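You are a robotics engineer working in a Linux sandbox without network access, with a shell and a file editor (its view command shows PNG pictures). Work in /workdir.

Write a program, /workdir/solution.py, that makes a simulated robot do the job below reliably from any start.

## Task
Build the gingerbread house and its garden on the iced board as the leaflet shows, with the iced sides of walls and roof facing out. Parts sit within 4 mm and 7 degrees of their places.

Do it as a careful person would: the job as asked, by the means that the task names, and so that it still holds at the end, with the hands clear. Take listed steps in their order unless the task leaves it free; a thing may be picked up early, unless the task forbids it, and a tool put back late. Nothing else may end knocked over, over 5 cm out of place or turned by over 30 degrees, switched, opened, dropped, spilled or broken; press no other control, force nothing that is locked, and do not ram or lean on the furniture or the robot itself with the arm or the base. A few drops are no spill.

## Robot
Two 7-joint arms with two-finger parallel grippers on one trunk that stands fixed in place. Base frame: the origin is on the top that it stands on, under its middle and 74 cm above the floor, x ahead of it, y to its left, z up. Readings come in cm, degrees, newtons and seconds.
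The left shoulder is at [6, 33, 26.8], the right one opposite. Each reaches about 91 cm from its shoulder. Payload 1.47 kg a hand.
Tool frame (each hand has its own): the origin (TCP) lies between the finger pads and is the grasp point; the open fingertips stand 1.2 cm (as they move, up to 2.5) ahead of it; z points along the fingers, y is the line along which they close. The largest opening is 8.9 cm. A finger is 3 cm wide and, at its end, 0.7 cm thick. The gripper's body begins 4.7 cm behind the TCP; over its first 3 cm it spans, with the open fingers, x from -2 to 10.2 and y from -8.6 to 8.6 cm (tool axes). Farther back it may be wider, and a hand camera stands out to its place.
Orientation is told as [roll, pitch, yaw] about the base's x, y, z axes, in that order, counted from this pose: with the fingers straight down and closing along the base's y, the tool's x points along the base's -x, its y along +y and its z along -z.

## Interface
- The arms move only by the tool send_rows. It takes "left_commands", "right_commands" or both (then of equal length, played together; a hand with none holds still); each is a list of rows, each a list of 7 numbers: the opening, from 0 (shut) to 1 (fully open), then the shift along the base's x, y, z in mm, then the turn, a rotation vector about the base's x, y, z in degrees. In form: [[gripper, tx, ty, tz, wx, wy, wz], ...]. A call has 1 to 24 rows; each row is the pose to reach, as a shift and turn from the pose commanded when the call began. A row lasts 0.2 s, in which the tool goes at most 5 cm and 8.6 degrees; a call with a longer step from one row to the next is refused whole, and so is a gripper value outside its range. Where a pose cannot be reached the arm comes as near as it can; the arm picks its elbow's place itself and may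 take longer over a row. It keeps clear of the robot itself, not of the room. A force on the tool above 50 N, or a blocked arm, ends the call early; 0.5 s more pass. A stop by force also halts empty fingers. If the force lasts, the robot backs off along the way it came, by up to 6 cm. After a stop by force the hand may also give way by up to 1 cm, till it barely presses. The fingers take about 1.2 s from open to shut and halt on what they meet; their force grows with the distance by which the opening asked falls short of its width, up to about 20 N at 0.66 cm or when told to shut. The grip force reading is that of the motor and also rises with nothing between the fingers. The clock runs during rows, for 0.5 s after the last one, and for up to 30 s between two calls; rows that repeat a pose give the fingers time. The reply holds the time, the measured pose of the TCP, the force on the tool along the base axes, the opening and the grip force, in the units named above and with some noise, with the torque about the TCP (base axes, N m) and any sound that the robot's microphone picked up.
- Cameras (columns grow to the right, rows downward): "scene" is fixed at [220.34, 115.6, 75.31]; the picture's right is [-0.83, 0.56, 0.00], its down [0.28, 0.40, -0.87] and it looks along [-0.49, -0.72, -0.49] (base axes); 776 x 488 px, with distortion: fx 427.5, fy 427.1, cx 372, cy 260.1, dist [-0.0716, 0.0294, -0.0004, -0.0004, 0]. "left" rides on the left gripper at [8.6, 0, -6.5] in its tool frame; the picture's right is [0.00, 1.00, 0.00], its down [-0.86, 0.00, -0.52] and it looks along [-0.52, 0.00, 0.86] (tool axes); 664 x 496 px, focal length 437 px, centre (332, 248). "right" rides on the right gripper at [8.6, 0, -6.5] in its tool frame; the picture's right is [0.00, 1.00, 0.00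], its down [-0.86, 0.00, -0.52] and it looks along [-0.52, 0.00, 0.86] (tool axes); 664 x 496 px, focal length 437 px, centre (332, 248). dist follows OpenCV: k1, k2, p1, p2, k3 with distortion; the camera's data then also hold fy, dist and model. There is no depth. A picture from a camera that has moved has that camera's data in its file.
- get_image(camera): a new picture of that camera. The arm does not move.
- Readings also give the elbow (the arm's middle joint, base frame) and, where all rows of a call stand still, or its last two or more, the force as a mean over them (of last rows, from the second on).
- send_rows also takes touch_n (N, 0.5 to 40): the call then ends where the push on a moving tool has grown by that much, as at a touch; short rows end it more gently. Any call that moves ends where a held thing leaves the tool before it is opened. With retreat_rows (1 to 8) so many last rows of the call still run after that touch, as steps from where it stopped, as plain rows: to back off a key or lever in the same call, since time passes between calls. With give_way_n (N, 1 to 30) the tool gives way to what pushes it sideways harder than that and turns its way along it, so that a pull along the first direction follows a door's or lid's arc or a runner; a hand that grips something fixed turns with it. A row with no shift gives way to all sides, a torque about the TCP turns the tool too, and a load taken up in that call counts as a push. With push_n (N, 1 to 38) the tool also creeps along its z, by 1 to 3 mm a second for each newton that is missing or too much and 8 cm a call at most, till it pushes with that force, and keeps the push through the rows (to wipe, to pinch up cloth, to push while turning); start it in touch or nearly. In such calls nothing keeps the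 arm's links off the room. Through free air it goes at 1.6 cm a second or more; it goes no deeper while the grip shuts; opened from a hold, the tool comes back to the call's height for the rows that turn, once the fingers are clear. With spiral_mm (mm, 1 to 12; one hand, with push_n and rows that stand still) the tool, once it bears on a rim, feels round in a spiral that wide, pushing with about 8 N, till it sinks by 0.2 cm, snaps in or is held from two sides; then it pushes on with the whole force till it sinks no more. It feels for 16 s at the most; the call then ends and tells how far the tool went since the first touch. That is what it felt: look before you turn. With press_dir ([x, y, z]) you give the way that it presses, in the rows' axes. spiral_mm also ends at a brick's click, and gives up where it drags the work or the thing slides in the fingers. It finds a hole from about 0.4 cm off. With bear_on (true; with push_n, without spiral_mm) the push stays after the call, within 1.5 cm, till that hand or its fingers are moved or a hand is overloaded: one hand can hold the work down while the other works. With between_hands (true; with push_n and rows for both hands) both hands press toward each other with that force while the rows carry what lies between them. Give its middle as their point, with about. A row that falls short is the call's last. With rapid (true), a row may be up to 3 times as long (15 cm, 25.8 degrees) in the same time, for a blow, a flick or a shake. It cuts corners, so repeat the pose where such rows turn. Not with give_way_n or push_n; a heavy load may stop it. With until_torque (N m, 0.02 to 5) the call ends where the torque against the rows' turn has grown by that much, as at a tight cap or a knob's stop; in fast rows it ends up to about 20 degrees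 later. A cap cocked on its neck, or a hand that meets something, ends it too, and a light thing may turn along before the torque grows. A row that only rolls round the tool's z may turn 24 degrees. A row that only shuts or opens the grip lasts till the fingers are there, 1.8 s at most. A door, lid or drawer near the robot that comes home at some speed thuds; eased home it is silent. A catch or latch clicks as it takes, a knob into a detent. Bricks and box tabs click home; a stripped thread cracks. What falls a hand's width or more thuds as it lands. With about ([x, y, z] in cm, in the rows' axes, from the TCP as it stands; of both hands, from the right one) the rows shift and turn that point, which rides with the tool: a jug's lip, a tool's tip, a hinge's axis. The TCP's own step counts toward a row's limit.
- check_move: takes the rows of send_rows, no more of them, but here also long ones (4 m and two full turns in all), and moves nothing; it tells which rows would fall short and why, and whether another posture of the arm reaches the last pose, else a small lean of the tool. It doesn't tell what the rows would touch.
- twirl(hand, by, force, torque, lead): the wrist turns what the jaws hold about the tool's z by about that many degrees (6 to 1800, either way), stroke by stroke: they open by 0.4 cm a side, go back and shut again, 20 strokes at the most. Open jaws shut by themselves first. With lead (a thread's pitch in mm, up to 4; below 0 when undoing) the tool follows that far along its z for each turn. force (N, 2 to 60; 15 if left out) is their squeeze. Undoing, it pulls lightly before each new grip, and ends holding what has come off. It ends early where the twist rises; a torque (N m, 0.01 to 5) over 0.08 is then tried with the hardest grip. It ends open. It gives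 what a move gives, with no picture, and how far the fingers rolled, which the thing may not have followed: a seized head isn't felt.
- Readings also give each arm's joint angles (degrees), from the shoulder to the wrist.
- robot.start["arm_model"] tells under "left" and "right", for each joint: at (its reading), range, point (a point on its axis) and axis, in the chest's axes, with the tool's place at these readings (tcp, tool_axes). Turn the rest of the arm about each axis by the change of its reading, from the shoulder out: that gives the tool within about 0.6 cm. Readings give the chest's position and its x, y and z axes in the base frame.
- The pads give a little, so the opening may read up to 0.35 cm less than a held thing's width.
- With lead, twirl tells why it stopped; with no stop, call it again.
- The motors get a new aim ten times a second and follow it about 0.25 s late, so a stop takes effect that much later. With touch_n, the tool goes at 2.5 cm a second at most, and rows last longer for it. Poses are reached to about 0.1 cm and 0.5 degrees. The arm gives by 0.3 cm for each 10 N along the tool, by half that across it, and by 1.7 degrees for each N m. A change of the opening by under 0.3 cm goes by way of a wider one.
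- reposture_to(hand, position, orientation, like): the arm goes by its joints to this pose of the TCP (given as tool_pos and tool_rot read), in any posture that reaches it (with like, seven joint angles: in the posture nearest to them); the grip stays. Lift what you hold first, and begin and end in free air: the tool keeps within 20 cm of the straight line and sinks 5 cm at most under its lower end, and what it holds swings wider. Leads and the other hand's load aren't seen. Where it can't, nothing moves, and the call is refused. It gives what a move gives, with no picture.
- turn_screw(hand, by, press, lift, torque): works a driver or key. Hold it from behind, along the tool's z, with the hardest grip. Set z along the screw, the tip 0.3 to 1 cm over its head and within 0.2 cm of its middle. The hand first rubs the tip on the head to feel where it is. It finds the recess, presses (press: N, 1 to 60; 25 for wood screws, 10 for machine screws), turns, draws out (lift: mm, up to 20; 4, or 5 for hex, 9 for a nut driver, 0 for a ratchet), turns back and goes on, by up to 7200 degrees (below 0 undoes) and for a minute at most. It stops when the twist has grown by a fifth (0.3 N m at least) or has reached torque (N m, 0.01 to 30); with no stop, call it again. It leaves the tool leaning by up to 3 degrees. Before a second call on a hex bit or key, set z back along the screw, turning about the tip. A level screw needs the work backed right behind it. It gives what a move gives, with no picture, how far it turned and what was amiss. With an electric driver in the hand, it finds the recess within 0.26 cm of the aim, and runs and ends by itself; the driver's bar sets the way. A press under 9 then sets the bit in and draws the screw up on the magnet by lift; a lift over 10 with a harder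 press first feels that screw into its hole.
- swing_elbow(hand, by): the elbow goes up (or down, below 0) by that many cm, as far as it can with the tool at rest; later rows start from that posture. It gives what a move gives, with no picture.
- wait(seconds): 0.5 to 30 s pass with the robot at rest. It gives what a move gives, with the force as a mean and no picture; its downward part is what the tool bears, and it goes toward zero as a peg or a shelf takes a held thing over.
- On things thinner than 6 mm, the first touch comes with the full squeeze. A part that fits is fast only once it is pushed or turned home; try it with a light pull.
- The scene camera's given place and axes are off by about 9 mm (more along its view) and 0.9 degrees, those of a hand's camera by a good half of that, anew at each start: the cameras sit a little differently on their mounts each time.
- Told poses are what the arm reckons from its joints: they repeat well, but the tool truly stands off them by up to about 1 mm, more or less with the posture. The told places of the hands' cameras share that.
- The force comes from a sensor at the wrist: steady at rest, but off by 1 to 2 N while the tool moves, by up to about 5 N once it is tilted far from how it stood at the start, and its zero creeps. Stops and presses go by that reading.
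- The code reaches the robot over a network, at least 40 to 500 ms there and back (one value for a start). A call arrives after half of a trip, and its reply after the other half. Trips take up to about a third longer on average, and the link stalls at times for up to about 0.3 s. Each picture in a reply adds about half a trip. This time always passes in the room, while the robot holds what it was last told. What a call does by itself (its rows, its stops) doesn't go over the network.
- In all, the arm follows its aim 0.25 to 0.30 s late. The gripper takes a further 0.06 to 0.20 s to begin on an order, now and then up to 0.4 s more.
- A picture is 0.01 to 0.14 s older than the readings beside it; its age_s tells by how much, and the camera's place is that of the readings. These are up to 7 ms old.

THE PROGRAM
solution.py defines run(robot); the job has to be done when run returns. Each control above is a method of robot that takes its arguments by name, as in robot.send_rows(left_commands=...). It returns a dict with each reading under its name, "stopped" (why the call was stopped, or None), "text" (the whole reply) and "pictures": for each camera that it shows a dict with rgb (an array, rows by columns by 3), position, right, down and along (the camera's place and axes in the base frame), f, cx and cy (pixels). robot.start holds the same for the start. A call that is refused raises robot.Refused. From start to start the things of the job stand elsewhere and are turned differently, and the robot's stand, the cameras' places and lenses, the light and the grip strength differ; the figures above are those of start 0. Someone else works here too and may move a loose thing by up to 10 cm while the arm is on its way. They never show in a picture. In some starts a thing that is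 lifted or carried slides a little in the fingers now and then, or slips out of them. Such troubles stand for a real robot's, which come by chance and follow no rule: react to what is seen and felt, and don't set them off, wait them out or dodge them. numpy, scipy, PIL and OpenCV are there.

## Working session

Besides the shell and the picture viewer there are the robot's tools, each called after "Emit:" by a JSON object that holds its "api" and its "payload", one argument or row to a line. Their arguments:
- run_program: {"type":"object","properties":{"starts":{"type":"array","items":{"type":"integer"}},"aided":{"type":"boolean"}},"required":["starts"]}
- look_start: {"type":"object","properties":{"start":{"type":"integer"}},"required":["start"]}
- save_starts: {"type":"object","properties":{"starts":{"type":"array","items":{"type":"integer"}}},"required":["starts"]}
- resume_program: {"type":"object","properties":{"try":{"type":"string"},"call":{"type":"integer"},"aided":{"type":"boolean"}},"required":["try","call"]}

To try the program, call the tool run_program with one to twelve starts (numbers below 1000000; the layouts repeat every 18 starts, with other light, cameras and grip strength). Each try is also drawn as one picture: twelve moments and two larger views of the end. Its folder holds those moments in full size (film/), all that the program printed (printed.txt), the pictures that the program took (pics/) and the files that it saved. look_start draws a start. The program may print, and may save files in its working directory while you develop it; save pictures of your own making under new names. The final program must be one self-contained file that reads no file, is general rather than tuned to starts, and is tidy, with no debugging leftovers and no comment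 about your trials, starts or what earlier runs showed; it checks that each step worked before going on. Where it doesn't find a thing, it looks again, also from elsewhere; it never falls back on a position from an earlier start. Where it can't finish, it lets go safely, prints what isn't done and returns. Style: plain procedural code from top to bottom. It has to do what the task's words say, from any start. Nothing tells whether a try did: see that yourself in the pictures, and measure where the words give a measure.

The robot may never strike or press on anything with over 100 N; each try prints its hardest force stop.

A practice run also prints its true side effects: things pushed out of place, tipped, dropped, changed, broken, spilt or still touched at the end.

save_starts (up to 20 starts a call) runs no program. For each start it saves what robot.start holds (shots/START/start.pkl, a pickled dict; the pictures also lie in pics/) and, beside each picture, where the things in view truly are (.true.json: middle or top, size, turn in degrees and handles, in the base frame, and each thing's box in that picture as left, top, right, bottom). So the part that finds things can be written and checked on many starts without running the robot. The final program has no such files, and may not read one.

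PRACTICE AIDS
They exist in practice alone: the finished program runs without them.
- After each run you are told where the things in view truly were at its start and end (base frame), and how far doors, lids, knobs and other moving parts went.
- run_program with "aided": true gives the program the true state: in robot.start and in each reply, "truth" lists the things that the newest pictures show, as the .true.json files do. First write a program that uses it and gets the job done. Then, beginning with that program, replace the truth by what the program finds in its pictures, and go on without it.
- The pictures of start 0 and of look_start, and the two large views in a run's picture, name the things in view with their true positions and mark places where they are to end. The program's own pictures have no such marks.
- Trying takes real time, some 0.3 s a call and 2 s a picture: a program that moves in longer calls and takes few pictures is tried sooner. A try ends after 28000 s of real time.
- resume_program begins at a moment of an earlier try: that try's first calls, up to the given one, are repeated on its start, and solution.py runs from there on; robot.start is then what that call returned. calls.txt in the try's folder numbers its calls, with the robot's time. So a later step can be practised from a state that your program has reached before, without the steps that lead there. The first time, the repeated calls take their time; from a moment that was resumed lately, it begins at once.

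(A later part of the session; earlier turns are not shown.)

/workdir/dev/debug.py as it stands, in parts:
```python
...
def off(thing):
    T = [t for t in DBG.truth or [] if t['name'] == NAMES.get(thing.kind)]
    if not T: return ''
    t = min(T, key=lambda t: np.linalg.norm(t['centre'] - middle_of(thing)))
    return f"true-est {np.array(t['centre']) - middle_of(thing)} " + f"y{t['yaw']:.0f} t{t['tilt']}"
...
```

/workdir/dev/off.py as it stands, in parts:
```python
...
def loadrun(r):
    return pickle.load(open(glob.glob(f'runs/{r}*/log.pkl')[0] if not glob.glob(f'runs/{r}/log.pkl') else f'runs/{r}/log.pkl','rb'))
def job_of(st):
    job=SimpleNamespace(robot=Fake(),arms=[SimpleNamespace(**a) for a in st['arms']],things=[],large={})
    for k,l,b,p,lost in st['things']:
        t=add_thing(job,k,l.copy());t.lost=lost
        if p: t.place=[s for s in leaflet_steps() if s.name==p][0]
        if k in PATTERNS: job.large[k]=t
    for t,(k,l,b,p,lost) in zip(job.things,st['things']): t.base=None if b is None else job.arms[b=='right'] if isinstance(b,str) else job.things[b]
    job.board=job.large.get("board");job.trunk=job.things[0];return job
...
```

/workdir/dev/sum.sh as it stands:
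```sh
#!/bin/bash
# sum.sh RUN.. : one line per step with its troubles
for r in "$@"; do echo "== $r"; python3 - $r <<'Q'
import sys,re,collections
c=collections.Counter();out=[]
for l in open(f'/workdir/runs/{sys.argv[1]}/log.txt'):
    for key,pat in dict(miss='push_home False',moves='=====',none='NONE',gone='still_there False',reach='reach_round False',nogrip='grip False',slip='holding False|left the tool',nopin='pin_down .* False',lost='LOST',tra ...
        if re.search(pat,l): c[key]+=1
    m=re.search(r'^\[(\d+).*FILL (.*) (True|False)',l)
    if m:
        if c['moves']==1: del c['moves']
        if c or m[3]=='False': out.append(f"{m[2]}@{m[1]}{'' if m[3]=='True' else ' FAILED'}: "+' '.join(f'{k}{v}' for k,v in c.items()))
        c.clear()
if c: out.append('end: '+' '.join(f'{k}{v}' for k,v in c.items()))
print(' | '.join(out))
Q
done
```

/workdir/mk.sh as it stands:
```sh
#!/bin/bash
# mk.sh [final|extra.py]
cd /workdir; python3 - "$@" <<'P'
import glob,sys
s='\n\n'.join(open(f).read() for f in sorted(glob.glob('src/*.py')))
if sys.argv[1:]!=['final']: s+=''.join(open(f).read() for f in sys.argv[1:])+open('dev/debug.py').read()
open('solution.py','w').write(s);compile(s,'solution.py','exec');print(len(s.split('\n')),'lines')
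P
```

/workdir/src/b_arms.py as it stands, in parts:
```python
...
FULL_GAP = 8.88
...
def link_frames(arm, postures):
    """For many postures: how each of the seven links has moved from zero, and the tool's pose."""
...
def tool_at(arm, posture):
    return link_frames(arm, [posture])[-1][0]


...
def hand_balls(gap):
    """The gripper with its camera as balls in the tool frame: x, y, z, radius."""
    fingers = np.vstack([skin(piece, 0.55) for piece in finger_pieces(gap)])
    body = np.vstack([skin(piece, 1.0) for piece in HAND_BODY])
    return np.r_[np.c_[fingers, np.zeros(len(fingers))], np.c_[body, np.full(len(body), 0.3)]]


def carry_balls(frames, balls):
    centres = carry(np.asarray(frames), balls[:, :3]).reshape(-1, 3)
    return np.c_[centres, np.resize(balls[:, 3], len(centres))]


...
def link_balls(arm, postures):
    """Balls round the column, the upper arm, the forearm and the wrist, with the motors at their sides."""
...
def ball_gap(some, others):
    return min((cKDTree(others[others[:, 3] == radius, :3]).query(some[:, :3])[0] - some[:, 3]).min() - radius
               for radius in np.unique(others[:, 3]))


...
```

```bash
cd /workdir && ./mk.sh && python3 dev/lint.py && OMP_NUM_THREADS=1 python3 dev/smoke.py 023_start7 | tail -3 && cp -r src keep/src_039 && tail -5 solution.py && df -h /workdir | tail -1
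```

```text
2163 lines
unused []
long []
The house and its garden are built.
[744 0s/139 p170] END
    try: _run(robot)
    except Exception: say(traceback.format_exc()); print(traceback.format_exc()[-600:])
    say('END'); print(DBG.out[-1])
    open('log.txt', 'w').write('\n'.join(DBG.out) + '\n')
    pickle.dump(dict(legs=DBG.legs, log=DBG.log, end=DBG.job and state(DBG.job)), open('log.pkl', 'wb'))
/dev/vda        252G   12G   70G  15% /
```

Emit:
{"api": "run_program", "payload": {
  "starts": [92,90,96,97,98,99,101,104]
}}

```text
start 92: the program ran to its end; ended at 1745 s after 1136 calls; force stops 0; side effects: none; picture: runs/039_start92/film.png
truly, at the start (base frame, cm): iced board middle [45.0, -7.2, 0.9], turned 92.0 degrees; gable with doorway middle [42.2, -44.2, 6.2], turned 89.0 degrees; gable with window middle [34.8, -44.0, 6.2], turned 89.0 degrees; red door cookie middle [45.8, 30.2, 3.2], turned 85.0 degrees; chimney cookie middle [26.2, 36.4, 2.1], turned -10.0 degrees; side wall cookie middle [50.2, -44.4, 3.8], turned 89.0 degrees; roof cookie middle [42.6, -30.2, 4.4], turned 89.0 degrees; tree cookie with a foot middle [44.2, 17.3, 3.6], turned 85.0 degrees; tree cookie with a tip middle [38.2, 17.8, 3.8], turned 85.0 degrees; candy cane middle [58.6, 13.8, 0.5], turned 156.0 degrees; side wall cookie middle [50.6, -30.4, 3.8], turned 89.0 degrees; roof cookie middle [35.1, -30.1, 4.4], turned 89.0 degrees; tree cookie with a foot middle [44.7, 23.7, 3.6], turned 85.0 degrees; tree cookie with a tip middle [38.8, 24.3, 3.8], turned 85.0 degrees; candy cane middle [27.7, 31.0, 0.5], turned -112.0 degrees; gumdrop middle [53.7, 22.9, 3.3], turned 85.0 degrees
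truly, at the end (base frame, cm): iced board middle [45.0, -7.2, 0.9], turned 92.0 degrees; gable with doorway middle [45.7, -7.1, 6.2], turned 92.0 degrees; gable with window middle [37.3, -7.4, 6.2], turned -88.0 degrees; red door cookie middle [47.8, -5.3, 3.2], turned 2.0 degrees; chimney cookie middle [41.5, -7.3, 13.6], turned 92.0 degrees; side wall cookie middle [41.7, -11.9, 3.8], turned 2.0 degrees; roof cookie middle [41.7, -10.6, 9.5], turned 2.0 degrees; tree cookie with a foot middle [49.8, -16.5, 3.6], turned 92.0 degrees; tree cookie with a tip middle [49.8, -16.6, 5.0], turned 1.0 degrees; candy cane middle [39.1, 4.1, 4.6], turned 92.0 degrees; side wall cookie middle [41.4, -2.6, 3.8], turned -178.0 degrees; roof cookie middle [41.6, -3.9, 9.5], turned -178.0 degrees; tree cookie with a foot middle [49.3, 2.4, 3.6], turned 92.0 degrees; tree cookie with a tip middle [49.2, 2.4, 5.0], turned 2.0 degrees; candy cane middle [39.9, -18.7, 4.6], turned -88.0 degrees; gumdrop middle [53.0, -12.3, 2.1], turned 92.0 degrees
The house and its garden are built.
[1136 1745s/2481 p206] END

start 90: the program ran to its end; ended at 1779 s after 931 calls; force stops 0; side effects: none; picture: runs/039_start90/film.png
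truly, at the start (base frame, cm): iced board middle [44.2, 5.7, 0.9], turned 102.0 degrees; gable with doorway middle [42.6, -33.4, 6.2], turned 86.0 degrees; gable with window middle [35.2, -32.8, 6.2], turned 86.0 degrees; red door cookie middle [44.2, 40.6, 3.2], turned 91.0 degrees; chimney cookie middle [47.5, 21.4, 2.7], turned 116.0 degrees; side wall cookie middle [50.6, -34.0, 3.8], turned 86.0 degrees; roof cookie middle [43.7, -19.4, 4.4], turned 86.0 degrees; tree cookie with a foot middle [43.9, 27.5, 3.6], turned 91.0 degrees; tree cookie with a tip middle [37.9, 27.4, 3.8], turned 91.0 degrees; candy cane middle [40.3, 55.3, 0.5], turned -71.0 degrees; side wall cookie middle [51.7, -20.0, 3.8], turned 86.0 degrees; roof cookie middle [36.2, -18.8, 4.4], turned 86.0 degrees; tree cookie with a foot middle [43.8, 34.0, 3.6], turned 91.0 degrees; tree cookie with a tip middle [37.8, 33.9, 3.8], turned 91.0 degrees; candy cane middle [61.3, 58.3, 0.5], turned -13.0 degrees; gumdrop middle [52.8, 34.2, 3.3], turned 91.0 degrees
truly, at the end (base frame, cm): iced board middle [44.2, 5.7, 0.9], turned 102.0 degrees; gable with doorway middle [44.9, 5.8, 6.2], turned 102.0 degrees; gable with window middle [36.7, 4.1, 6.2], turned -78.0 degrees; red door cookie middle [46.6, 8.0, 3.2], turned 12.0 degrees; chimney cookie middle [40.8, 5.0, 13.6], turned 102.0 degrees; roof cookie middle [41.6, 1.7, 9.5], turned 12.0 degrees; tree cookie with a foot middle [50.6, -2.6, 3.6], turned 102.0 degrees; tree cookie with a tip middle [50.6, -2.6, 5.0], turned 12.0 degrees; candy cane middle [41.2, -6.6, 4.6], turned -78.0 degrees; side wall cookie middle [39.8, 9.5, 3.8], turned -168.0 degrees; roof cookie middle [40.1, 8.2, 9.5], turned -168.0 degrees; tree cookie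 with a foot middle [46.6, 15.9, 3.6], turned -78.0 degrees; tree cookie with a tip middle [46.6, 16.0, 5.0], turned 12.0 degrees; candy cane middle [36.5, 15.5, 4.7], turned 102.0 degrees; gumdrop middle [53.1, 2.1, 2.1], turned 102.0 degrees; gumdrop middle [52.2, 5.6, 2.1], turned 61.0 degrees
The house and its garden are built.
[931 1779s/2411 p189] END

start 96: the program ran to its end; ended at 1598 s after 1070 calls; force stops 0; side effects: none; picture: runs/039_start96/film.png
truly, at the start (base frame, cm): iced board middle [54.2, 20.1, 0.9], turned 80.0 degrees; gable with doorway middle [48.2, -17.6, 6.2], turned 93.0 degrees; gable with window middle [40.7, -18.0, 6.2], turned 93.0 degrees; red door cookie middle [50.0, 54.5, 3.2], turned 90.0 degrees; chimney cookie middle [55.0, 27.2, 3.9], turned -122.0 degrees; side wall cookie middle [56.2, -17.1, 3.8], turned 93.0 degrees; roof cookie middle [47.4, -3.6, 4.4], turned 93.0 degrees; tree cookie with a foot middle [49.5, 41.5, 3.6], turned 90.0 degrees; tree cookie with a tip middle [43.5, 41.5, 3.8], turned 90.0 degrees; candy cane middle [31.4, 62.6, 0.5], turned 143.0 degrees; side wall cookie middle [55.4, -3.1, 3.8], turned 93.0 degrees; roof cookie middle [39.9, -4.0, 4.4], turned 93.0 degrees; tree cookie with a foot middle [49.5, 48.0, 3.6], turned 90.0 degrees; tree cookie with a tip middle [43.5, 48.0, 3.8], turned 90.0 degrees; candy cane middle [33.5, 56.7, 0.5], turned -144.0 degrees; gumdrop middle [58.5, 48.0, 3.3], turned 90.0 degrees
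truly, at the end (base frame, cm): iced board middle [54.2, 20.1, 0.9], turned 80.0 degrees; gable with doorway middle [54.8, 20.0, 6.2], turned 80.0 degrees; gable with window middle [46.6, 21.4, 6.2], turned -100.0 degrees; chimney cookie middle [50.8, 20.7, 13.6], turned -100.0 degrees; roof cookie middle [50.1, 17.5, 9.5], turned -10.0 degrees; tree cookie with a foot middle [57.0, 10.1, 3.6], turned 80.0 degrees; tree cookie with a tip middle [57.0, 10.1, 5.0], turned -10.0 degrees; candy cane middle [50.7, 32.3, 4.6], turned 81.0 degrees; side wall cookie middle [51.5, 25.3, 3.8], turned 170.0 degrees; roof cookie middle [51.3, 24.0, 9.5], turned 170.0 degrees; tree cookie with a foot middle [60.2, 28.8, 3.6], turned 80.0 degrees; tree cookie with a tip middle [60.2, 28.8, 5.0], turned -10.0 degrees; candy cane middle [46.9, 9.8, 4.6], turned -100.0 degrees; gumdrop middle [60.9, 13.5, 2.1], turned -159.0 degrees; gumdrop middle [61.6, 17.1, 2.1], turned -98.0 degrees; gumdrop middle [62.2, 20.6, 2.1], turned -159.0 degrees
The house and its garden are built.
[1070 1598s/2394 p189] END

start 97: the program ran to its end; ended at 1599 s after 987 calls; force stops 0; side effects: none; picture: runs/039_start97/film.png
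truly, at the start (base frame, cm): iced board middle [43.0, -3.0, 0.9], turned 90.0 degrees; gable with doorway middle [47.4, -40.4, 6.2], turned 92.0 degrees; gable with window middle [39.9, -40.6, 6.2], turned 92.0 degrees; red door cookie middle [43.6, 31.8, 3.2], turned 83.0 degrees; chimney cookie middle [62.9, 23.1, 2.1], turned -84.0 degrees; side wall cookie middle [55.4, -40.2, 3.8], turned 92.0 degrees; roof cookie middle [47.0, -26.4, 4.4], turned 92.0 degrees; tree cookie with a foot middle [41.7, 19.0, 3.6], turned 83.0 degrees; tree cookie with a tip middle [35.7, 19.6, 3.8], turned 83.0 degrees; candy cane middle [58.5, 9.9, 0.5], turned 110.0 degrees; side wall cookie middle [55.0, -26.2, 3.8], turned 92.0 degrees; roof cookie middle [39.5, -26.6, 4.4], turned 92.0 degrees; tree cookie with a foot middle [42.4, 25.4, 3.6], turned 83.0 degrees; tree cookie with a tip middle [36.4, 26.1, 3.8], turned 83.0 degrees; candy cane middle [44.7, 10.7, 1.6], turned -144.0 degrees; gumdrop middle [51.3, 24.4, 3.3], turned 83.0 degrees
truly, at the end (base frame, cm): iced board middle [43.0, -3.0, 0.9], turned 90.0 degrees; gable with doorway middle [43.7, -3.0, 6.2], turned 90.0 degrees; gable with window middle [35.3, -3.0, 6.2], turned -90.0 degrees; red door cookie middle [45.8, -1.2, 3.2], turned 0.0 degrees; chimney cookie middle [39.5, -3.0, 13.6], turned -90.0 degrees; roof cookie middle [39.5, -6.3, 9.5], turned 0.0 degrees; tree cookie with a foot middle [47.5, -12.5, 3.6], turned 90.0 degrees; tree cookie with a tip middle [47.5, -12.5, 5.0], turned 0.0 degrees; candy cane middle [37.5, 8.4, 4.6], turned 90.0 degrees; side wall cookie middle [39.5, 1.6, 3.8], turned -180.0 degrees; roof cookie middle [39.6, 0.3, 9.5], turned -180.0 degrees; tree cookie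 with a foot middle [47.5, 6.5, 3.6], turned 90.0 degrees; tree cookie with a tip middle [47.5, 6.5, 5.0], turned 0.0 degrees; candy cane middle [37.5, -14.3, 4.7], turned -90.0 degrees; gumdrop middle [50.8, -8.5, 2.1], turned 90.0 degrees; gumdrop middle [50.8, -4.8, 2.1], turned 17.0 degrees
The house and its garden are built.
[987 1599s/2340 p178] END

start 98: the program ran to its end; ended at 1777 s after 1383 calls; force stops 0; side effects: none; picture: runs/039_start98/film.png
truly, at the start (base frame, cm): iced board middle [40.3, -5.8, 0.9], turned 135.0 degrees; gable with doorway middle [65.6, -34.5, 6.2], turned 124.0 degrees; gable with window middle [59.4, -38.7, 6.2], turned 124.0 degrees; red door cookie middle [18.0, 17.3, 3.2], turned 135.0 degrees; side wall cookie middle [72.2, -30.0, 3.8], turned 124.0 degrees; roof cookie middle [57.7, -22.9, 4.4], turned 124.0 degrees; tree cookie with a foot middle [26.9, 7.8, 3.6], turned 135.0 degrees; tree cookie with a tip middle [22.6, 3.5, 3.8], turned 135.0 degrees; candy cane middle [36.3, 19.6, 0.5], turned -147.0 degrees; side wall cookie middle [64.3, -18.4, 3.8], turned 124.0 degrees; roof cookie middle [51.5, -27.2, 4.4], turned 124.0 degrees; tree cookie with a foot middle [22.3, 12.4, 3.6], turned 135.0 degrees; tree cookie with a tip middle [18.0, 8.1, 3.8], turned 135.0 degrees; candy cane middle [26.7, 31.2, 0.5], turned -126.0 degrees; gumdrop middle [28.6, 18.7, 3.3], turned 135.0 degrees; gumdrop middle [32.9, 14.5, 3.3], turned 135.0 degrees
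truly, at the end (base frame, cm): iced board middle [40.3, -5.8, 0.9], turned 135.0 degrees; gable with doorway middle [40.7, -5.4, 6.2], turned 135.0 degrees; gable with window middle [34.9, -11.3, 6.2], turned -45.0 degrees; red door cookie middle [40.9, -2.6, 3.2], turned -135.0 degrees; chimney cookie middle [37.8, -8.3, 13.6], turned 135.0 degrees; side wall cookie middle [41.1, -11.5, 3.8], turned 45.0 degrees; roof cookie middle [40.2, -10.7, 9.5], turned 45.0 degrees; tree cookie with a foot middle [50.1, -9.3, 3.6], turned 135.0 degrees; tree cookie with a tip middle [50.2, -9.3, 5.0], turned 45.0 degrees; candy cane middle [28.3, -1.6, 4.6], turned 135.0 degrees; side wall cookie middle [34.5, -5.0, 3.8], turned -135.0 degrees; roof cookie middle [35.5, -5.9, 9.5], turned -135.0 degrees; tree cookie with a foot middle [36.6, 4.1, 3.6], turned 135.0 degrees; tree cookie with a tip middle [36.7, 4.0, 5.0], turned 45.0 degrees; candy cane middle [44.5, -17.7, 4.6], turned -45.0 degrees; gumdrop middle [49.6, -4.1, 2.1], turned 136.0 degrees
FAILED gumdrop 4
Not done: gumdrop 4
[1383 1777s/2856 p191] END

start 99: the program ran to its end; ended at 1598 s after 970 calls; force stops 0; side effects: none; picture: runs/039_start99/film.png
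truly, at the start (base frame, cm): iced board middle [43.5, 0.4, 0.9], turned 91.0 degrees; gable with doorway middle [45.0, -42.2, 6.2], turned 99.0 degrees; gable with window middle [37.6, -43.4, 6.2], turned 99.0 degrees; red door cookie middle [44.7, 35.4, 3.2], turned 93.0 degrees; chimney cookie middle [43.0, 47.7, 2.1], turned -62.0 degrees; side wall cookie middle [52.8, -40.9, 3.8], turned 99.0 degrees; roof cookie middle [42.7, -28.4, 4.4], turned 99.0 degrees; tree cookie with a foot middle [44.8, 22.4, 3.6], turned 93.0 degrees; tree cookie with a tip middle [38.8, 22.1, 3.8], turned 93.0 degrees; candy cane middle [58.0, 11.9, 0.5], turned 170.0 degrees; side wall cookie middle [50.5, -27.1, 3.8], turned 99.0 degrees; roof cookie middle [35.3, -29.6, 4.4], turned 99.0 degrees; tree cookie with a foot middle [44.5, 28.9, 3.6], turned 93.0 degrees; tree cookie with a tip middle [38.5, 28.6, 3.8], turned 93.0 degrees; candy cane middle [22.6, 30.1, 0.5], turned -62.0 degrees; gumdrop middle [53.5, 29.3, 3.3], turned 93.0 degrees
truly, at the end (base frame, cm): iced board middle [43.5, 0.4, 0.9], turned 91.0 degrees; gable with doorway middle [44.2, 0.4, 6.2], turned 91.0 degrees; gable with window middle [35.9, 0.3, 6.2], turned -90.0 degrees; red door cookie middle [46.3, 2.2, 3.2], turned 0.0 degrees; chimney cookie middle [40.1, 0.3, 13.6], turned -89.0 degrees; side wall cookie middle [40.1, -4.3, 3.8], turned 1.0 degrees; roof cookie middle [40.1, -3.0, 9.5], turned 1.0 degrees; tree cookie with a foot middle [48.1, -9.1, 3.6], turned 91.0 degrees; tree cookie with a tip middle [48.0, -9.0, 5.0], turned 1.0 degrees; candy cane middle [37.9, 11.7, 4.6], turned 90.0 degrees; side wall cookie middle [40.0, 5.0, 3.8], turned -180.0 degrees; roof cookie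 middle [39.8, 3.6, 9.5], turned -179.0 degrees; tree cookie with a foot middle [47.9, 10.0, 3.6], turned 91.0 degrees; tree cookie with a tip middle [47.9, 10.0, 5.0], turned 1.0 degrees; candy cane middle [38.1, -11.1, 4.6], turned -89.0 degrees; gumdrop middle [51.4, -4.9, 2.1], turned 91.0 degrees
The house and its garden are built.
[970 1598s/2264 p190] END

start 101: the program ran to its end; ended at 1748 s after 1168 calls; force stops 0; side effects: none; picture: runs/039_start101/film.png
truly, at the start (base frame, cm): iced board middle [48.7, 2.0, 0.9], turned -3.0 degrees; gable with doorway middle [41.8, -34.0, 6.2], turned 70.0 degrees; gable with window middle [34.7, -31.5, 6.2], turned 70.0 degrees; red door cookie middle [45.0, 34.5, 3.2], turned 90.0 degrees; chimney cookie middle [55.0, 47.2, 2.1], turned 72.0 degrees; roof cookie middle [46.6, -20.9, 4.4], turned 70.0 degrees; tree cookie with a foot middle [44.5, 21.5, 3.6], turned 90.0 degrees; tree cookie with a tip middle [38.5, 21.5, 3.8], turned 90.0 degrees; candy cane middle [58.6, 40.9, 2.3], turned -68.0 degrees; side wall cookie middle [54.1, -23.7, 3.8], turned 70.0 degrees; roof cookie middle [39.6, -18.3, 4.4], turned 70.0 degrees; tree cookie with a foot middle [44.5, 28.0, 3.6], turned 90.0 degrees; tree cookie with a tip middle [38.5, 28.0, 3.8], turned 90.0 degrees; candy cane middle [33.5, 40.5, 0.5], turned 15.0 degrees; gumdrop middle [53.5, 28.0, 3.3], turned 90.0 degrees; gumdrop middle [53.5, 22.0, 3.3], turned 90.0 degrees
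truly, at the end (base frame, cm): iced board middle [48.7, 2.0, 0.9], turned -3.0 degrees; gable with doorway middle [48.7, 1.4, 6.2], turned -3.0 degrees; gable with window middle [49.2, 9.7, 6.2], turned 177.0 degrees; red door cookie middle [50.3, -0.8, 3.2], turned -93.0 degrees; chimney cookie middle [48.9, 5.5, 13.6], turned 177.0 degrees; side wall cookie middle [44.3, 5.8, 3.8], turned -93.0 degrees; roof cookie middle [45.6, 5.8, 9.5], turned -93.0 degrees; tree cookie with a foot middle [39.1, -2.0, 3.6], turned 177.0 degrees; tree cookie with a tip middle [39.1, -2.0, 5.0], turned -93.0 degrees; candy cane middle [37.7, 8.2, 4.6], turned 176.0 degrees; side wall cookie middle [53.6, 5.3, 3.8], turned 87.0 degrees; roof cookie middle [52.3, 5.3, 9.5], turned 87.0 degrees; tree cookie with a foot middle [58.0, -3.0, 3.6], turned 177.0 degrees; tree cookie with a tip middle [58.1, -3.0, 5.0], turned 87.0 degrees; candy cane middle [60.3, 6.9, 4.7], turned -7.0 degrees; gumdrop middle [42.9, -5.6, 2.1], turned 177.0 degrees
The house and its garden are built.
[1168 1748s/2609 p221] END

start 104: the program ran to its end; ended at 1508 s after 981 calls; force stops 0; side effects: none; picture: runs/039_start104/film.png
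truly, at the start (base frame, cm): iced board middle [48.8, -14.1, 0.9], turned 91.0 degrees; gable with doorway middle [42.9, -54.4, 6.2], turned 99.0 degrees; gable with window middle [35.4, -55.5, 6.2], turned 99.0 degrees; red door cookie middle [45.0, 19.5, 3.2], turned 90.0 degrees; chimney cookie middle [40.8, 32.5, 1.3], turned 171.0 degrees; side wall cookie middle [50.8, -53.2, 3.8], turned 99.0 degrees; roof cookie middle [40.8, -40.5, 4.4], turned 99.0 degrees; tree cookie with a foot middle [44.5, 6.5, 3.6], turned 90.0 degrees; tree cookie with a tip middle [38.5, 6.5, 3.8], turned 90.0 degrees; candy cane middle [34.2, 3.8, 0.5], turned -19.0 degrees; side wall cookie middle [48.7, -39.4, 3.8], turned 99.0 degrees; roof cookie middle [33.4, -41.7, 4.4], turned 99.0 degrees; tree cookie with a foot middle [44.5, 13.0, 3.6], turned 90.0 degrees; tree cookie with a tip middle [38.5, 13.0, 3.8], turned 90.0 degrees; candy cane middle [59.8, 7.2, 0.5], turned 174.0 degrees; gumdrop middle [53.5, 13.0, 3.3], turned 90.0 degrees
truly, at the end (base frame, cm): iced board middle [48.8, -14.1, 0.9], turned 91.0 degrees; gable with doorway middle [49.5, -14.1, 6.2], turned 91.0 degrees; gable with window middle [41.2, -14.2, 6.2], turned -89.0 degrees; red door cookie middle [51.6, -12.2, 3.2], turned -178.0 degrees; chimney cookie middle [45.3, -14.2, 13.6], turned 91.0 degrees; side wall cookie middle [45.4, -18.8, 3.8], turned 1.0 degrees; roof cookie middle [45.2, -17.5, 9.5], turned 1.0 degrees; tree cookie with a foot middle [53.5, -23.5, 3.6], turned -89.0 degrees; tree cookie with a tip middle [53.5, -23.5, 5.0], turned 1.0 degrees; candy cane middle [43.5, -25.6, 4.6], turned -89.0 degrees; side wall cookie middle [45.2, -9.5, 3.8], turned -179.0 degrees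; roof cookie middle [45.2, -10.8, 9.5], turned -179.0 degrees; tree cookie with a foot middle [53.1, -4.4, 3.6], turned 91.0 degrees; tree cookie with a tip middle [53.1, -4.4, 5.0], turned 1.0 degrees; candy cane middle [43.1, -2.8, 4.6], turned 91.0 degrees; gumdrop middle [56.7, -19.3, 2.1], turned 93.0 degrees
The house and its garden are built.
[981 1508s/2163 p181] END
```

```bash
cd /workdir && ls runs/039_start98 && dev/sum.sh 039_start{92,90,96,97,98,99,101,104}; awk '/FILL gumdrop 3/{f=1;next} f{print}' runs/039_start98/log.txt | cut -c1-200 | head -90
```

```text
calls.txt
film
film.png
log.pkl
log.txt
pics
printed.txt
solution.py
== 039_start92
gable with the window@122: off1 | right wall@210: off1 miss1 | gable with the doorway@381: moves2 miss4 wrong1 recentre1 off1 | left candy cane@839: moves2 refused1 off1 | right candy cane@943: moves3 off1 | gumdrop 1@978: off1 | gumdrop 2@1047: moves2 slip3 unput1 off1
== 039_start90
gable with the window@153: off1 moves2 | door@320: miss1 | left candy cane@688: moves2 refused1 | right candy cane@758: moves2 | gumdrop 2@844: moves2 nogrip1 | gumdrop 3@891: miss1
== 039_start96
gable with the window@172: moves2 | left wall@231: off1 miss1 | right wall@302: miss1 | door@403: miss2 | left candy cane@823: moves2 | right candy cane@903: moves2 | gumdrop 1@950: miss1 | end: off1
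== 039_start97
gable with the window@146: off3 moves2 | left wall@204: miss1 | right roof@424: off1 | right candy cane@833: moves2 | gumdrop 2@911: moves2 gone1 reach1 | end: off1
== 039_start98
door@310: miss1 | right roof@395: off1 | left tree tip@607: recentre1 | right tree tip@661: off1 | left candy cane@792: moves3 refused10 side1 | right candy cane@930: moves3 refused14 | gumdrop 4@1347 FAILED: moves16 refused196 travel16 unput16
== 039_start99
left candy cane@706: moves2 refused6 | right candy cane@845: moves5 slip3 unput1 nopin1 gone1 reach1
== 039_start101
left wall@205: miss7 | right wall@297: miss5 | gable with the doorway@408: miss6 | left tree foot@620: recentre1 | right tree foot@677: recentre1 | right tree tip@822: recentre1 | left candy cane@965: moves5 slip3 unput1 gone1 reach1 | gumdrop 2@1087: moves2 gone1 reach1
== 039_start104
gable with the doorway@230: off1 | left candy cane@746: moves3 | right candy cane@822: moves2
[1036 1582s/2582 p179] next_move ===== gumdrop 4 gumdrop 4 left w 1.80 0.00 1.20 4.96 gap 3.20 2.30 hover 2.20 cpu 3.2
[1042 1593s/2596 p179] REFUSED reposture_to it found no way there; nothing moved
[1044 1595s/2598 p179] REFUSED reposture_to it found no way there; nothing moved
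[1048 1605s/2611 p180]   fit fit_deck garden rack [180] 82/82 [-0.04  0.03 -0.02  0.    0.   -0.02] 
[1048 1605s/2611 p180]   fit still_there orange gumdrop [180] 39/39 [ 0.05  0.01 -0.    0.   -0.   -0.  ] 
[1052 1611s/2618 p181]   agree reach_round orange gumdrop [181] 34/44
[1055 1614s/2621 p181]   grip True calls 3 1.71 1.62 3.40 | 3
[1056 1616s/2623 p181] take True 3.50 
[1057 1616s/2624 p181] REFUSED reposture_to it found no way there; nothing moved
[1058 1616s/2624 p181] REFUSED reposture_to it found no way there; nothing moved
[1059 1616s/2624 p181] REFUSED reposture_to it found no way there; nothing moved
[1061 1618s/2626 p181] REFUSED reposture_to it found no way there; nothing moved
[1063 1619s/2629 p181] REFUSED reposture_to it found no way there; nothing moved
[1064 1619s/2629 p181] REFUSED reposture_to it found no way there; nothing moved
[1066 1620s/2630 p181] REFUSED reposture_to it found no way there; nothing moved
[1067 1620s/2630 p181] REFUSED reposture_to it found no way there; nothing moved
[1068 1620s/2630 p181] REFUSED reposture_to it found no way there; nothing moved
[1070 1622s/2632 p181] REFUSED reposture_to it found no way there; nothing moved
[1072 1622s/2633 p181] REFUSED reposture_to it found no way there; nothing moved
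[1073 1622s/2633 p181] REFUSED reposture_to it found no way there; nothing moved
[1074 1622s/2633 p181] REFUSED reposture_to it found no way there; nothing moved
[1076 1624s/2635 p181] REFUSED reposture_to it found no way there; nothing moved
[1077 1624s/2636 p181] travel FAILED left [   6.2  -27.1   11.3  157.  -173.6  -49.5   26.9] [ 22.05  10.49  17.57 128.14  -4.77  41.96  58.  ]
[1077 1624s/2636 p181] put False 
[1077 1624s/2636 p181] next_move ===== None garden rack0.0 left w 1.80 0.00 0.00 4.49 gap None 3.20 hover 1.00
[1078 1624s/2637 p181] REFUSED reposture_to it found no way there; nothing moved
[1079 1624s/2637 p181] REFUSED reposture_to it found no way there; nothing moved
[1080 1624s/2637 p181] REFUSED reposture_to it found no way there; nothing moved
[1082 1626s/2638 p181] REFUSED reposture_to it found no way there; nothing moved
[1084 1627s/2640 p181] REFUSED reposture_to it found no way there; nothing moved
[1085 1627s/2640 p181] REFUSED reposture_to it found no way there; nothing moved
[1086 1627s/2640 p181] REFUSED reposture_to it found no way there; nothing moved
[1088 1628s/2641 p181] REFUSED reposture_to it found no way there; nothing moved
[1090 1629s/2642 p181] REFUSED reposture_to it found no way there; nothing moved
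[1091 1629s/2643 p181] REFUSED reposture_to it found no way there; nothing moved
[1092 1629s/2643 p181] REFUSED reposture_to it found no way there; nothing moved
[1094 1630s/2644 p181] REFUSED reposture_to it found no way there; nothing moved
[1095 1631s/2645 p181] travel FAILED left [   6.2  -27.1   11.3  157.  -173.6  -49.5   26.9] [ 35.06 -27.83  -3.11 166.9   -2.31  41.24   4.  ]
[1095 1631s/2645 p181] put False 
[1095 1631s/2645 p181] next_move ===== None garden rack0.0 left w 1.80 0.00 0.00 4.49 gap None 3.20 hover 1.00
[1096 1631s/2646 p181] REFUSED reposture_to it found no way there; nothing moved
[1097 1631s/2646 p181] REFUSED reposture_to it found no way there; nothing moved
[1098 1631s/2646 p181] REFUSED reposture_to it found no way there; nothing moved
[1100 1633s/2647 p181] REFUSED reposture_to it found no way there; nothing moved
[1102 1634s/2649 p181] REFUSED reposture_to it found no way there; nothing moved
[1103 1634s/2649 p181] REFUSED reposture_to it found no way there; nothing moved
[1104 1634s/2649 p181] REFUSED reposture_to it found no way there; nothing moved
[1106 1635s/2650 p181] REFUSED reposture_to it found no way there; nothing moved
[1108 1636s/2652 p181] REFUSED reposture_to it found no way there; nothing moved
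[1109 1636s/2652 p181] REFUSED reposture_to it found no way there; nothing moved
[1110 1636s/2652 p181] REFUSED reposture_to it found no way there; nothing moved
[1112 1637s/2653 p181] REFUSED reposture_to it found no way there; nothing moved
[1113 1638s/2654 p181] travel FAILED left [   6.2  -27.1   11.3  157.  -173.6  -49.5   26.9] [ 35.06 -27.83  -3.11 166.9   -2.31  41.24   4.  ]
[1113 1638s/2654 p181] put False 
[1113 1638s/2654 p181] next_move ===== None garden rack0.0 left w 1.80 0.00 0.00 4.49 gap None 3.20 hover 1.00
[1114 1638s/2655 p181] REFUSED reposture_to it found no way there; nothing moved
[1115 1638s/2655 p181] REFUSED reposture_to it found no way there; nothing moved
[1116 1638s/2655 p181] REFUSED reposture_to it found no way there; nothing moved
[1118 1639s/2657 p181] REFUSED reposture_to it found no way there; nothing moved
[1120 1640s/2658 p181] REFUSED reposture_to it found no way there; nothing moved
[1121 1640s/2658 p181] REFUSED reposture_to it found no way there; nothing moved
[1122 1640s/2658 p181] REFUSED reposture_to it found no way there; nothing moved
[1124 1641s/2659 p181] REFUSED reposture_to it found no way there; nothing moved
[1126 1642s/2660 p181] REFUSED reposture_to it found no way there; nothing moved
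[1127 1642s/2660 p181] REFUSED reposture_to it found no way there; nothing moved
[1128 1642s/2661 p181] REFUSED reposture_to it found no way there; nothing moved
[1130 1643s/2662 p181] REFUSED reposture_to it found no way there; nothing moved
[1131 1644s/2663 p181] travel FAILED left [   6.2  -27.1   11.3  157.  -173.6  -49.5   26.9] [ 35.06 -27.83  -3.11 166.9   -2.31  41.24   4.  ]
[1131 1644s/2663 p181] put False 
[1131 1644s/2663 p181] next_move ===== None garden rack0.0 left w 1.80 0.00 0.00 4.49 gap None 3.20 hover 1.00
[1132 1644s/2664 p181] REFUSED reposture_to it found no way there; nothing moved
[1133 1644s/2664 p181] REFUSED reposture_to it found no way there; nothing moved
[1134 1644s/2664 p181] REFUSED reposture_to it found no way there; nothing moved
[1136 1646s/2665 p181] REFUSED reposture_to it found no way there; nothing moved
[1138 1647s/2666 p181] REFUSED reposture_to it found no way there; nothing moved
[1139 1647s/2667 p181] REFUSED reposture_to it found no way there; nothing moved
[1140 1647s/2667 p181] REFUSED reposture_to it found no way there; nothing moved
[1142 1648s/2668 p181] REFUSED reposture_to it found no way there; nothing moved
[1144 1649s/2669 p181] REFUSED reposture_to it found no way there; nothing moved
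[1145 1649s/2669 p181] REFUSED reposture_to it found no way there; nothing moved
[1146 1649s/2669 p181] REFUSED reposture_to it found no way there; nothing moved
[1148 1650s/2671 p181] REFUSED reposture_to it found no way there; nothing moved
[1149 1651s/2672 p181] travel FAILED left [   6.2  -27.1   11.3  157.  -173.6  -49.5   26.9] [ 35.06 -27.83  -3.11 166.9   -2.31  41.24   4.  ]
[1149 1651s/2672 p181] put False 
[1149 1651s/2672 p181] next_move ===== None garden rack0.0 left w 1.80 0.00 0.00 4.49 gap None 3.20 hover 1.00
[1150 1651s/2673 p181] REFUSED reposture_to it found no way there; nothing moved
[1151 1651s/2673 p181] REFUSED reposture_to it found no way there; nothing moved
[1152 1651s/2673 p181] REFUSED reposture_to it found no way there; nothing moved
[1154 1652s/2674 p181] REFUSED reposture_to it found no way there; nothing moved
[1156 1653s/2675 p181] REFUSED reposture_to it found no way there; nothing moved
```

```bash
cd /workdir && sed -n 55,85p src/b_arms.py && cat > dev/t71.py <<'P'
exec(open('dev/off.py').read())
D=loadrun(sys.argv[1]);a,b=int(sys.argv[2]),int(sys.argv[3])
job=job_of(D['end'])
for L in D['legs']:
    if a<=L['n']<=b:
        arm=job.arms[L['hand']=='right'];q=L['q'][L['hand']=='right'];T=tool_at(arm,q);G=tool_at(arm,np.array(L['like']))
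        col=lambda q:(lambda c,u,f,w:ball_gap(np.r_[carry_balls(link_frames(arm,[q])[-1],hand_balls(FULL_GAP)[::5]),w],c))(*link_balls(arm,[q]))
        print(L['n'],L['hand'],np.round(q),T[:3,3].round(1),f'c{col(q):.1f}','->',np.round(L['like']),G[:3,3].round(1),f'c{col(np.array(L["like"])):.1f}','REFUSED' if L['end'] is None else np.round(np.abs(np.array(L['end'])-L['like']).max()))
print(job.arms[0].limits.T,job.arms[0].points[0])
P
OMP_NUM_THREADS=1 python3 dev/t71.py 039_start98 1030 1082; sed -n 1038,1064p runs/039_start98/calls.txt | cut -c1-220
```

```text
    cosine = ((reach ** 2).sum(1) - upper @ upper - fore @ fore) / (2 * np.linalg.norm(upper) * np.linalg.norm(fore))
    within = np.abs(cosine) < 0.95
    if not within.any():
        return np.zeros((0, 7))
    q7, hand, reach = q7[within], hand[within], unit(reach[within])
    q4 = angle_about(axes[3], fore, upper) + np.degrees(np.arccos(cosine[within]))
    bent = spin(axes[3], q4)
    span = unit(upper + bent @ fore)
    swing = unit(np.cross(span, reach))
    aimed = spin(swing, angle_about(swing, span, reach))
    roll_axis, pitch_axis = aimed @ bent @ axes[4], hand @ axes[5]
    along_roll, along_pitch = (roll_axis * reach).sum(1), (pitch_axis * reach).sum(1)
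    ratio = -along_roll * along_pitch / np.sqrt(np.maximum((1 - along_roll ** 2) * (1 - along_pitch ** 2), 1e-9))
    found = []
    for side, lean in product((1, -1), (1, -1)):
        swivel = angle_about(reach, roll_axis, pitch_axis) + side * np.degrees(np.arccos(np.clip(ratio, -1, 1)))
        ball = spin(reach, swivel) @ aimed
        q1 = angle_about(axes[0], lean * np.cross(axes[1], axes[2]), ball @ axes[2])
        rest = spin(axes[0], -q1) @ ball
        q2 = angle_about(axes[1], axes[2], rest @ axes[2])
        q3 = angle_about(axes[2], axes[1], spin(axes[1], -q2) @ rest @ axes[1])
        rest = np.swapaxes(ball @ bent, 1, 2) @ hand
        q5 = angle_about(axes[4], axes[5], rest @ axes[5])
        q6 = angle_about(axes[5], axes[6], spin(axes[4], -q5) @ rest @ axes[6])
        found.append(np.c_[q1, q2, q3, q4, q5, q6, q7][np.abs(ratio) < 1])
    found = np.vstack(found)
    allowed = ((found > arm.limits[:, 0] + 6) & (found < arm.limits[:, 1] - 6)).all(1)
    return found[allowed & (wrist_freedom(found) > 30)]


def awkwardness(arm, postures):
1036 left [  5. -15.   8. 150.  52.  44.  74.] [41.7 16.2 16. ] c14.5 -> [-28. -32.  -7. 120.  -4.  92.  56.] [30.  52.  38.8] c22.0 0.0
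1037 right [ 37.  16.   5. 116.  -2.  48.  28.] [44.4  1.  11.9] c32.8 -> [ 29.   3. -23. 108.  -4.  67.  45.] [ 55.7 -28.9  26.4] c35.8 9.0
1038 right [ 20.   3. -13. 108.  -5.  67.  45.] [ 55.7 -29.1  26.3] c35.7 -> [ 21.  -9. -50. 100.  -7.  86.  62.] [ 43.  -58.   36.8] c34.1 2.0
1039 left [-28. -32.  -7. 120.  -4.  92.  56.] [29.9 52.  38.8] c21.9 -> [-27. -32.  -8. 120.  -4.  92.  56.] [29.9 52.  38.8] c21.9 0.0
1040 left [-28. -32.  -7. 120.  -4.  92.  56.] [29.9 52.  38.8] c21.9 -> [-18. -32.   6. 137. -86.  63.  36.] [42.1 58.9 48. ] c20.0 1.0
1041 left [-19. -32.   7. 137. -85.  63.  36.] [42.1 58.8 48. ] c20.1 -> [ -14.  -32.   14.  146. -126.    3.   26.] [51.1 29.  33.2] c16.1 3.0
1042 left [ -11.  -32.   11.  146. -124.    4.   23.] [51.  29.  33.2] c16.1 -> [  -9.  -32.   20.  155. -167.  -57.   16.] [20.1 27.2 17. ] c1.3 REFUSED
1043 left [ -11.  -32.   11.  146. -124.    4.   23.] [51.  29.  33.2] c16.1 -> [ -10.  -32.   16.  151. -146.  -26.   19.] [37.6 22.  21.2] c11.4 3.0
1044 left [ -13.  -33.   17.  151. -143.  -27.   16.] [37.5 21.9 21.2] c11.3 -> [  -9.  -32.   20.  155. -167.  -57.   16.] [20.1 27.2 17. ] c1.3 REFUSED
1046 left [   3.  -30.   12.  154. -171.  -52.   26.] [21.8 26.3 17. ] c2.8 -> [ -10.  -26.   24.  160. -166.  -45.   16.] [20.1 27.2 11.7] c1.3 1.0
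1057 left [ -12.  -26.   25.  160. -165.  -45.   15.] [20.1 27.2 11.7] c1.3 -> [ -12.  -33.   22.  155. -166.  -57.   14.] [20.1 27.2 17. ] c1.3 REFUSED
1058 left [ -12.  -26.   25.  160. -165.  -45.   15.] [20.1 27.2 11.7] c1.3 -> [ -12.  -30.   23.  157. -165.  -51.   14.] [20.2 27.2 14.3] c1.2 REFUSED
1059 left [ -12.  -26.   25.  160. -165.  -45.   15.] [20.1 27.2 11.7] c1.3 -> [ -12.  -28.   24.  159. -165.  -48.   15.] [20.2 27.2 13. ] c1.4 REFUSED
1061 left [ -10.  -28.   22.  159. -166.  -48.   16.] [20.2 27.2 12.9] c1.4 -> [ -12.  -30.   23.  157. -165.  -51.   14.] [20.2 27.2 14.3] c1.2 REFUSED
1063 left [   6.  -27.   11.  157. -174.  -50.   27.] [20.2 27.3 14.3] c1.1 -> [ -12.  -33.   22.  155. -166.  -57.   14.] [20.1 27.2 17. ] c1.3 REFUSED
1064 left [   6.  -27.   11.  157. -174.  -50.   27.] [20.2 27.3 14.3] c1.1 -> [  -3.  -30.   17.  156. -170.  -53.   20.] [20.1 27.3 15.7] c1.1 REFUSED
1066 left [   6.  -27.   11.  157. -174.  -50.   27.] [20.2 27.3 14.3] c1.1 -> [  -6.  -32.   19.  155. -169.  -56.   18.] [20.2 27.3 17. ] c1.2 REFUSED
1067 left [   6.  -27.   11.  157. -174.  -50.   27.] [20.2 27.3 14.3] c1.1 -> [  -0.  -29.   15.  156. -171.  -53.   22.] [20.2 27.3 15.7] c1.1 REFUSED
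1068 left [   6.  -27.   11.  157. -174.  -50.   27.] [20.2 27.3 14.3] c1.1 -> [   3.  -28.   13.  156. -172.  -51.   25.] [20.2 27.3 15. ] c1.1 REFUSED
1070 left [   6.  -27.   11.  157. -174.  -50.   27.] [20.2 27.3 14.3] c1.1 -> [  -0.  -29.   15.  156. -171.  -53.   22.] [20.2 27.3 15.7] c1.1 REFUSED
1072 left [   6.  -27.   11.  157. -174.  -50.   27.] [20.2 27.3 14.3] c1.1 -> [  -6.  -32.   19.  155. -169.  -56.   18.] [20.2 27.3 17. ] c1.2 REFUSED
1073 left [   6.  -27.   11.  157. -174.  -50.   27.] [20.2 27.3 14.3] c1.1 -> [  -0.  -29.   15.  156. -171.  -53.   22.] [20.2 27.3 15.7] c1.1 REFUSED
1074 left [   6.  -27.   11.  157. -174.  -50.   27.] [20.2 27.3 14.3] c1.1 -> [   3.  -28.   13.  156. -172.  -51.   25.] [20.2 27.3 15. ] c1.1 REFUSED
1076 left [   6.  -27.   11.  157. -174.  -50.   27.] [20.2 27.3 14.3] c1.1 -> [  -0.  -29.   15.  156. -171.  -53.   22.] [20.2 27.3 15.7] c1.1 REFUSED
1078 left [   6.  -27.   11.  157. -174.  -50.   27.] [20.2 27.3 14.3] c1.1 -> [  -6.  -32.   19.  155. -169.  -56.   18.] [20.2 27.3 17. ] c1.2 REFUSED
1079 left [   6.  -27.   11.  157. -174.  -50.   27.] [20.2 27.3 14.3] c1.1 -> [  -0.  -29.   15.  156. -171.  -53.   22.] [20.2 27.3 15.7] c1.1 REFUSED
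1080 left [   6.  -27.   11.  157. -174.  -50.   27.] [20.2 27.3 14.3] c1.1 -> [   3.  -28.   13.  156. -172.  -51.   25.] [20.2 27.3 15. ] c1.1 REFUSED
1082 left [   6.  -27.   11.  157. -174.  -50.   27.] [20.2 27.3 14.3] c1.1 -> [  -0.  -29.   15.  156. -171.  -53.   22.] [20.2 27.3 15.7] c1.1 REFUSED
[[-175. -116. -175.   -3. -175.  -95. -175.]
 [ 175.  118.  175.  181.  175.  178.  175.]] [ 5.97 33.   26.79]
1038 1626.1 s send_rows
1039 1626.9 s send_rows
1040 1628.1 s send_rows
1041 1629.0 s send_rows
1042 1630.2 s send_rows
1043 1631.0 s send_rows
1044 1632.7 s send_rows
1045 1633.5 s send_rows
1046 1634.7 s send_rows
1047 1635.5 s send_rows
1048 1636.8 s send_rows
1049 1637.6 s send_rows
1050 1639.2 s send_rows
1051 1640.1 s send_rows
1052 1641.3 s send_rows
1053 1642.1 s send_rows
1054 1643.3 s send_rows
1055 1644.3 s send_rows
1056 1645.9 s send_rows
1057 1646.7 s send_rows
1058 1647.9 s send_rows
1059 1648.8 s send_rows
1060 1650.0 s send_rows
1061 1650.8 s send_rows
1062 1652.5 s send_rows
1063 1653.3 s send_rows
1064 1654.5 s send_rows
```

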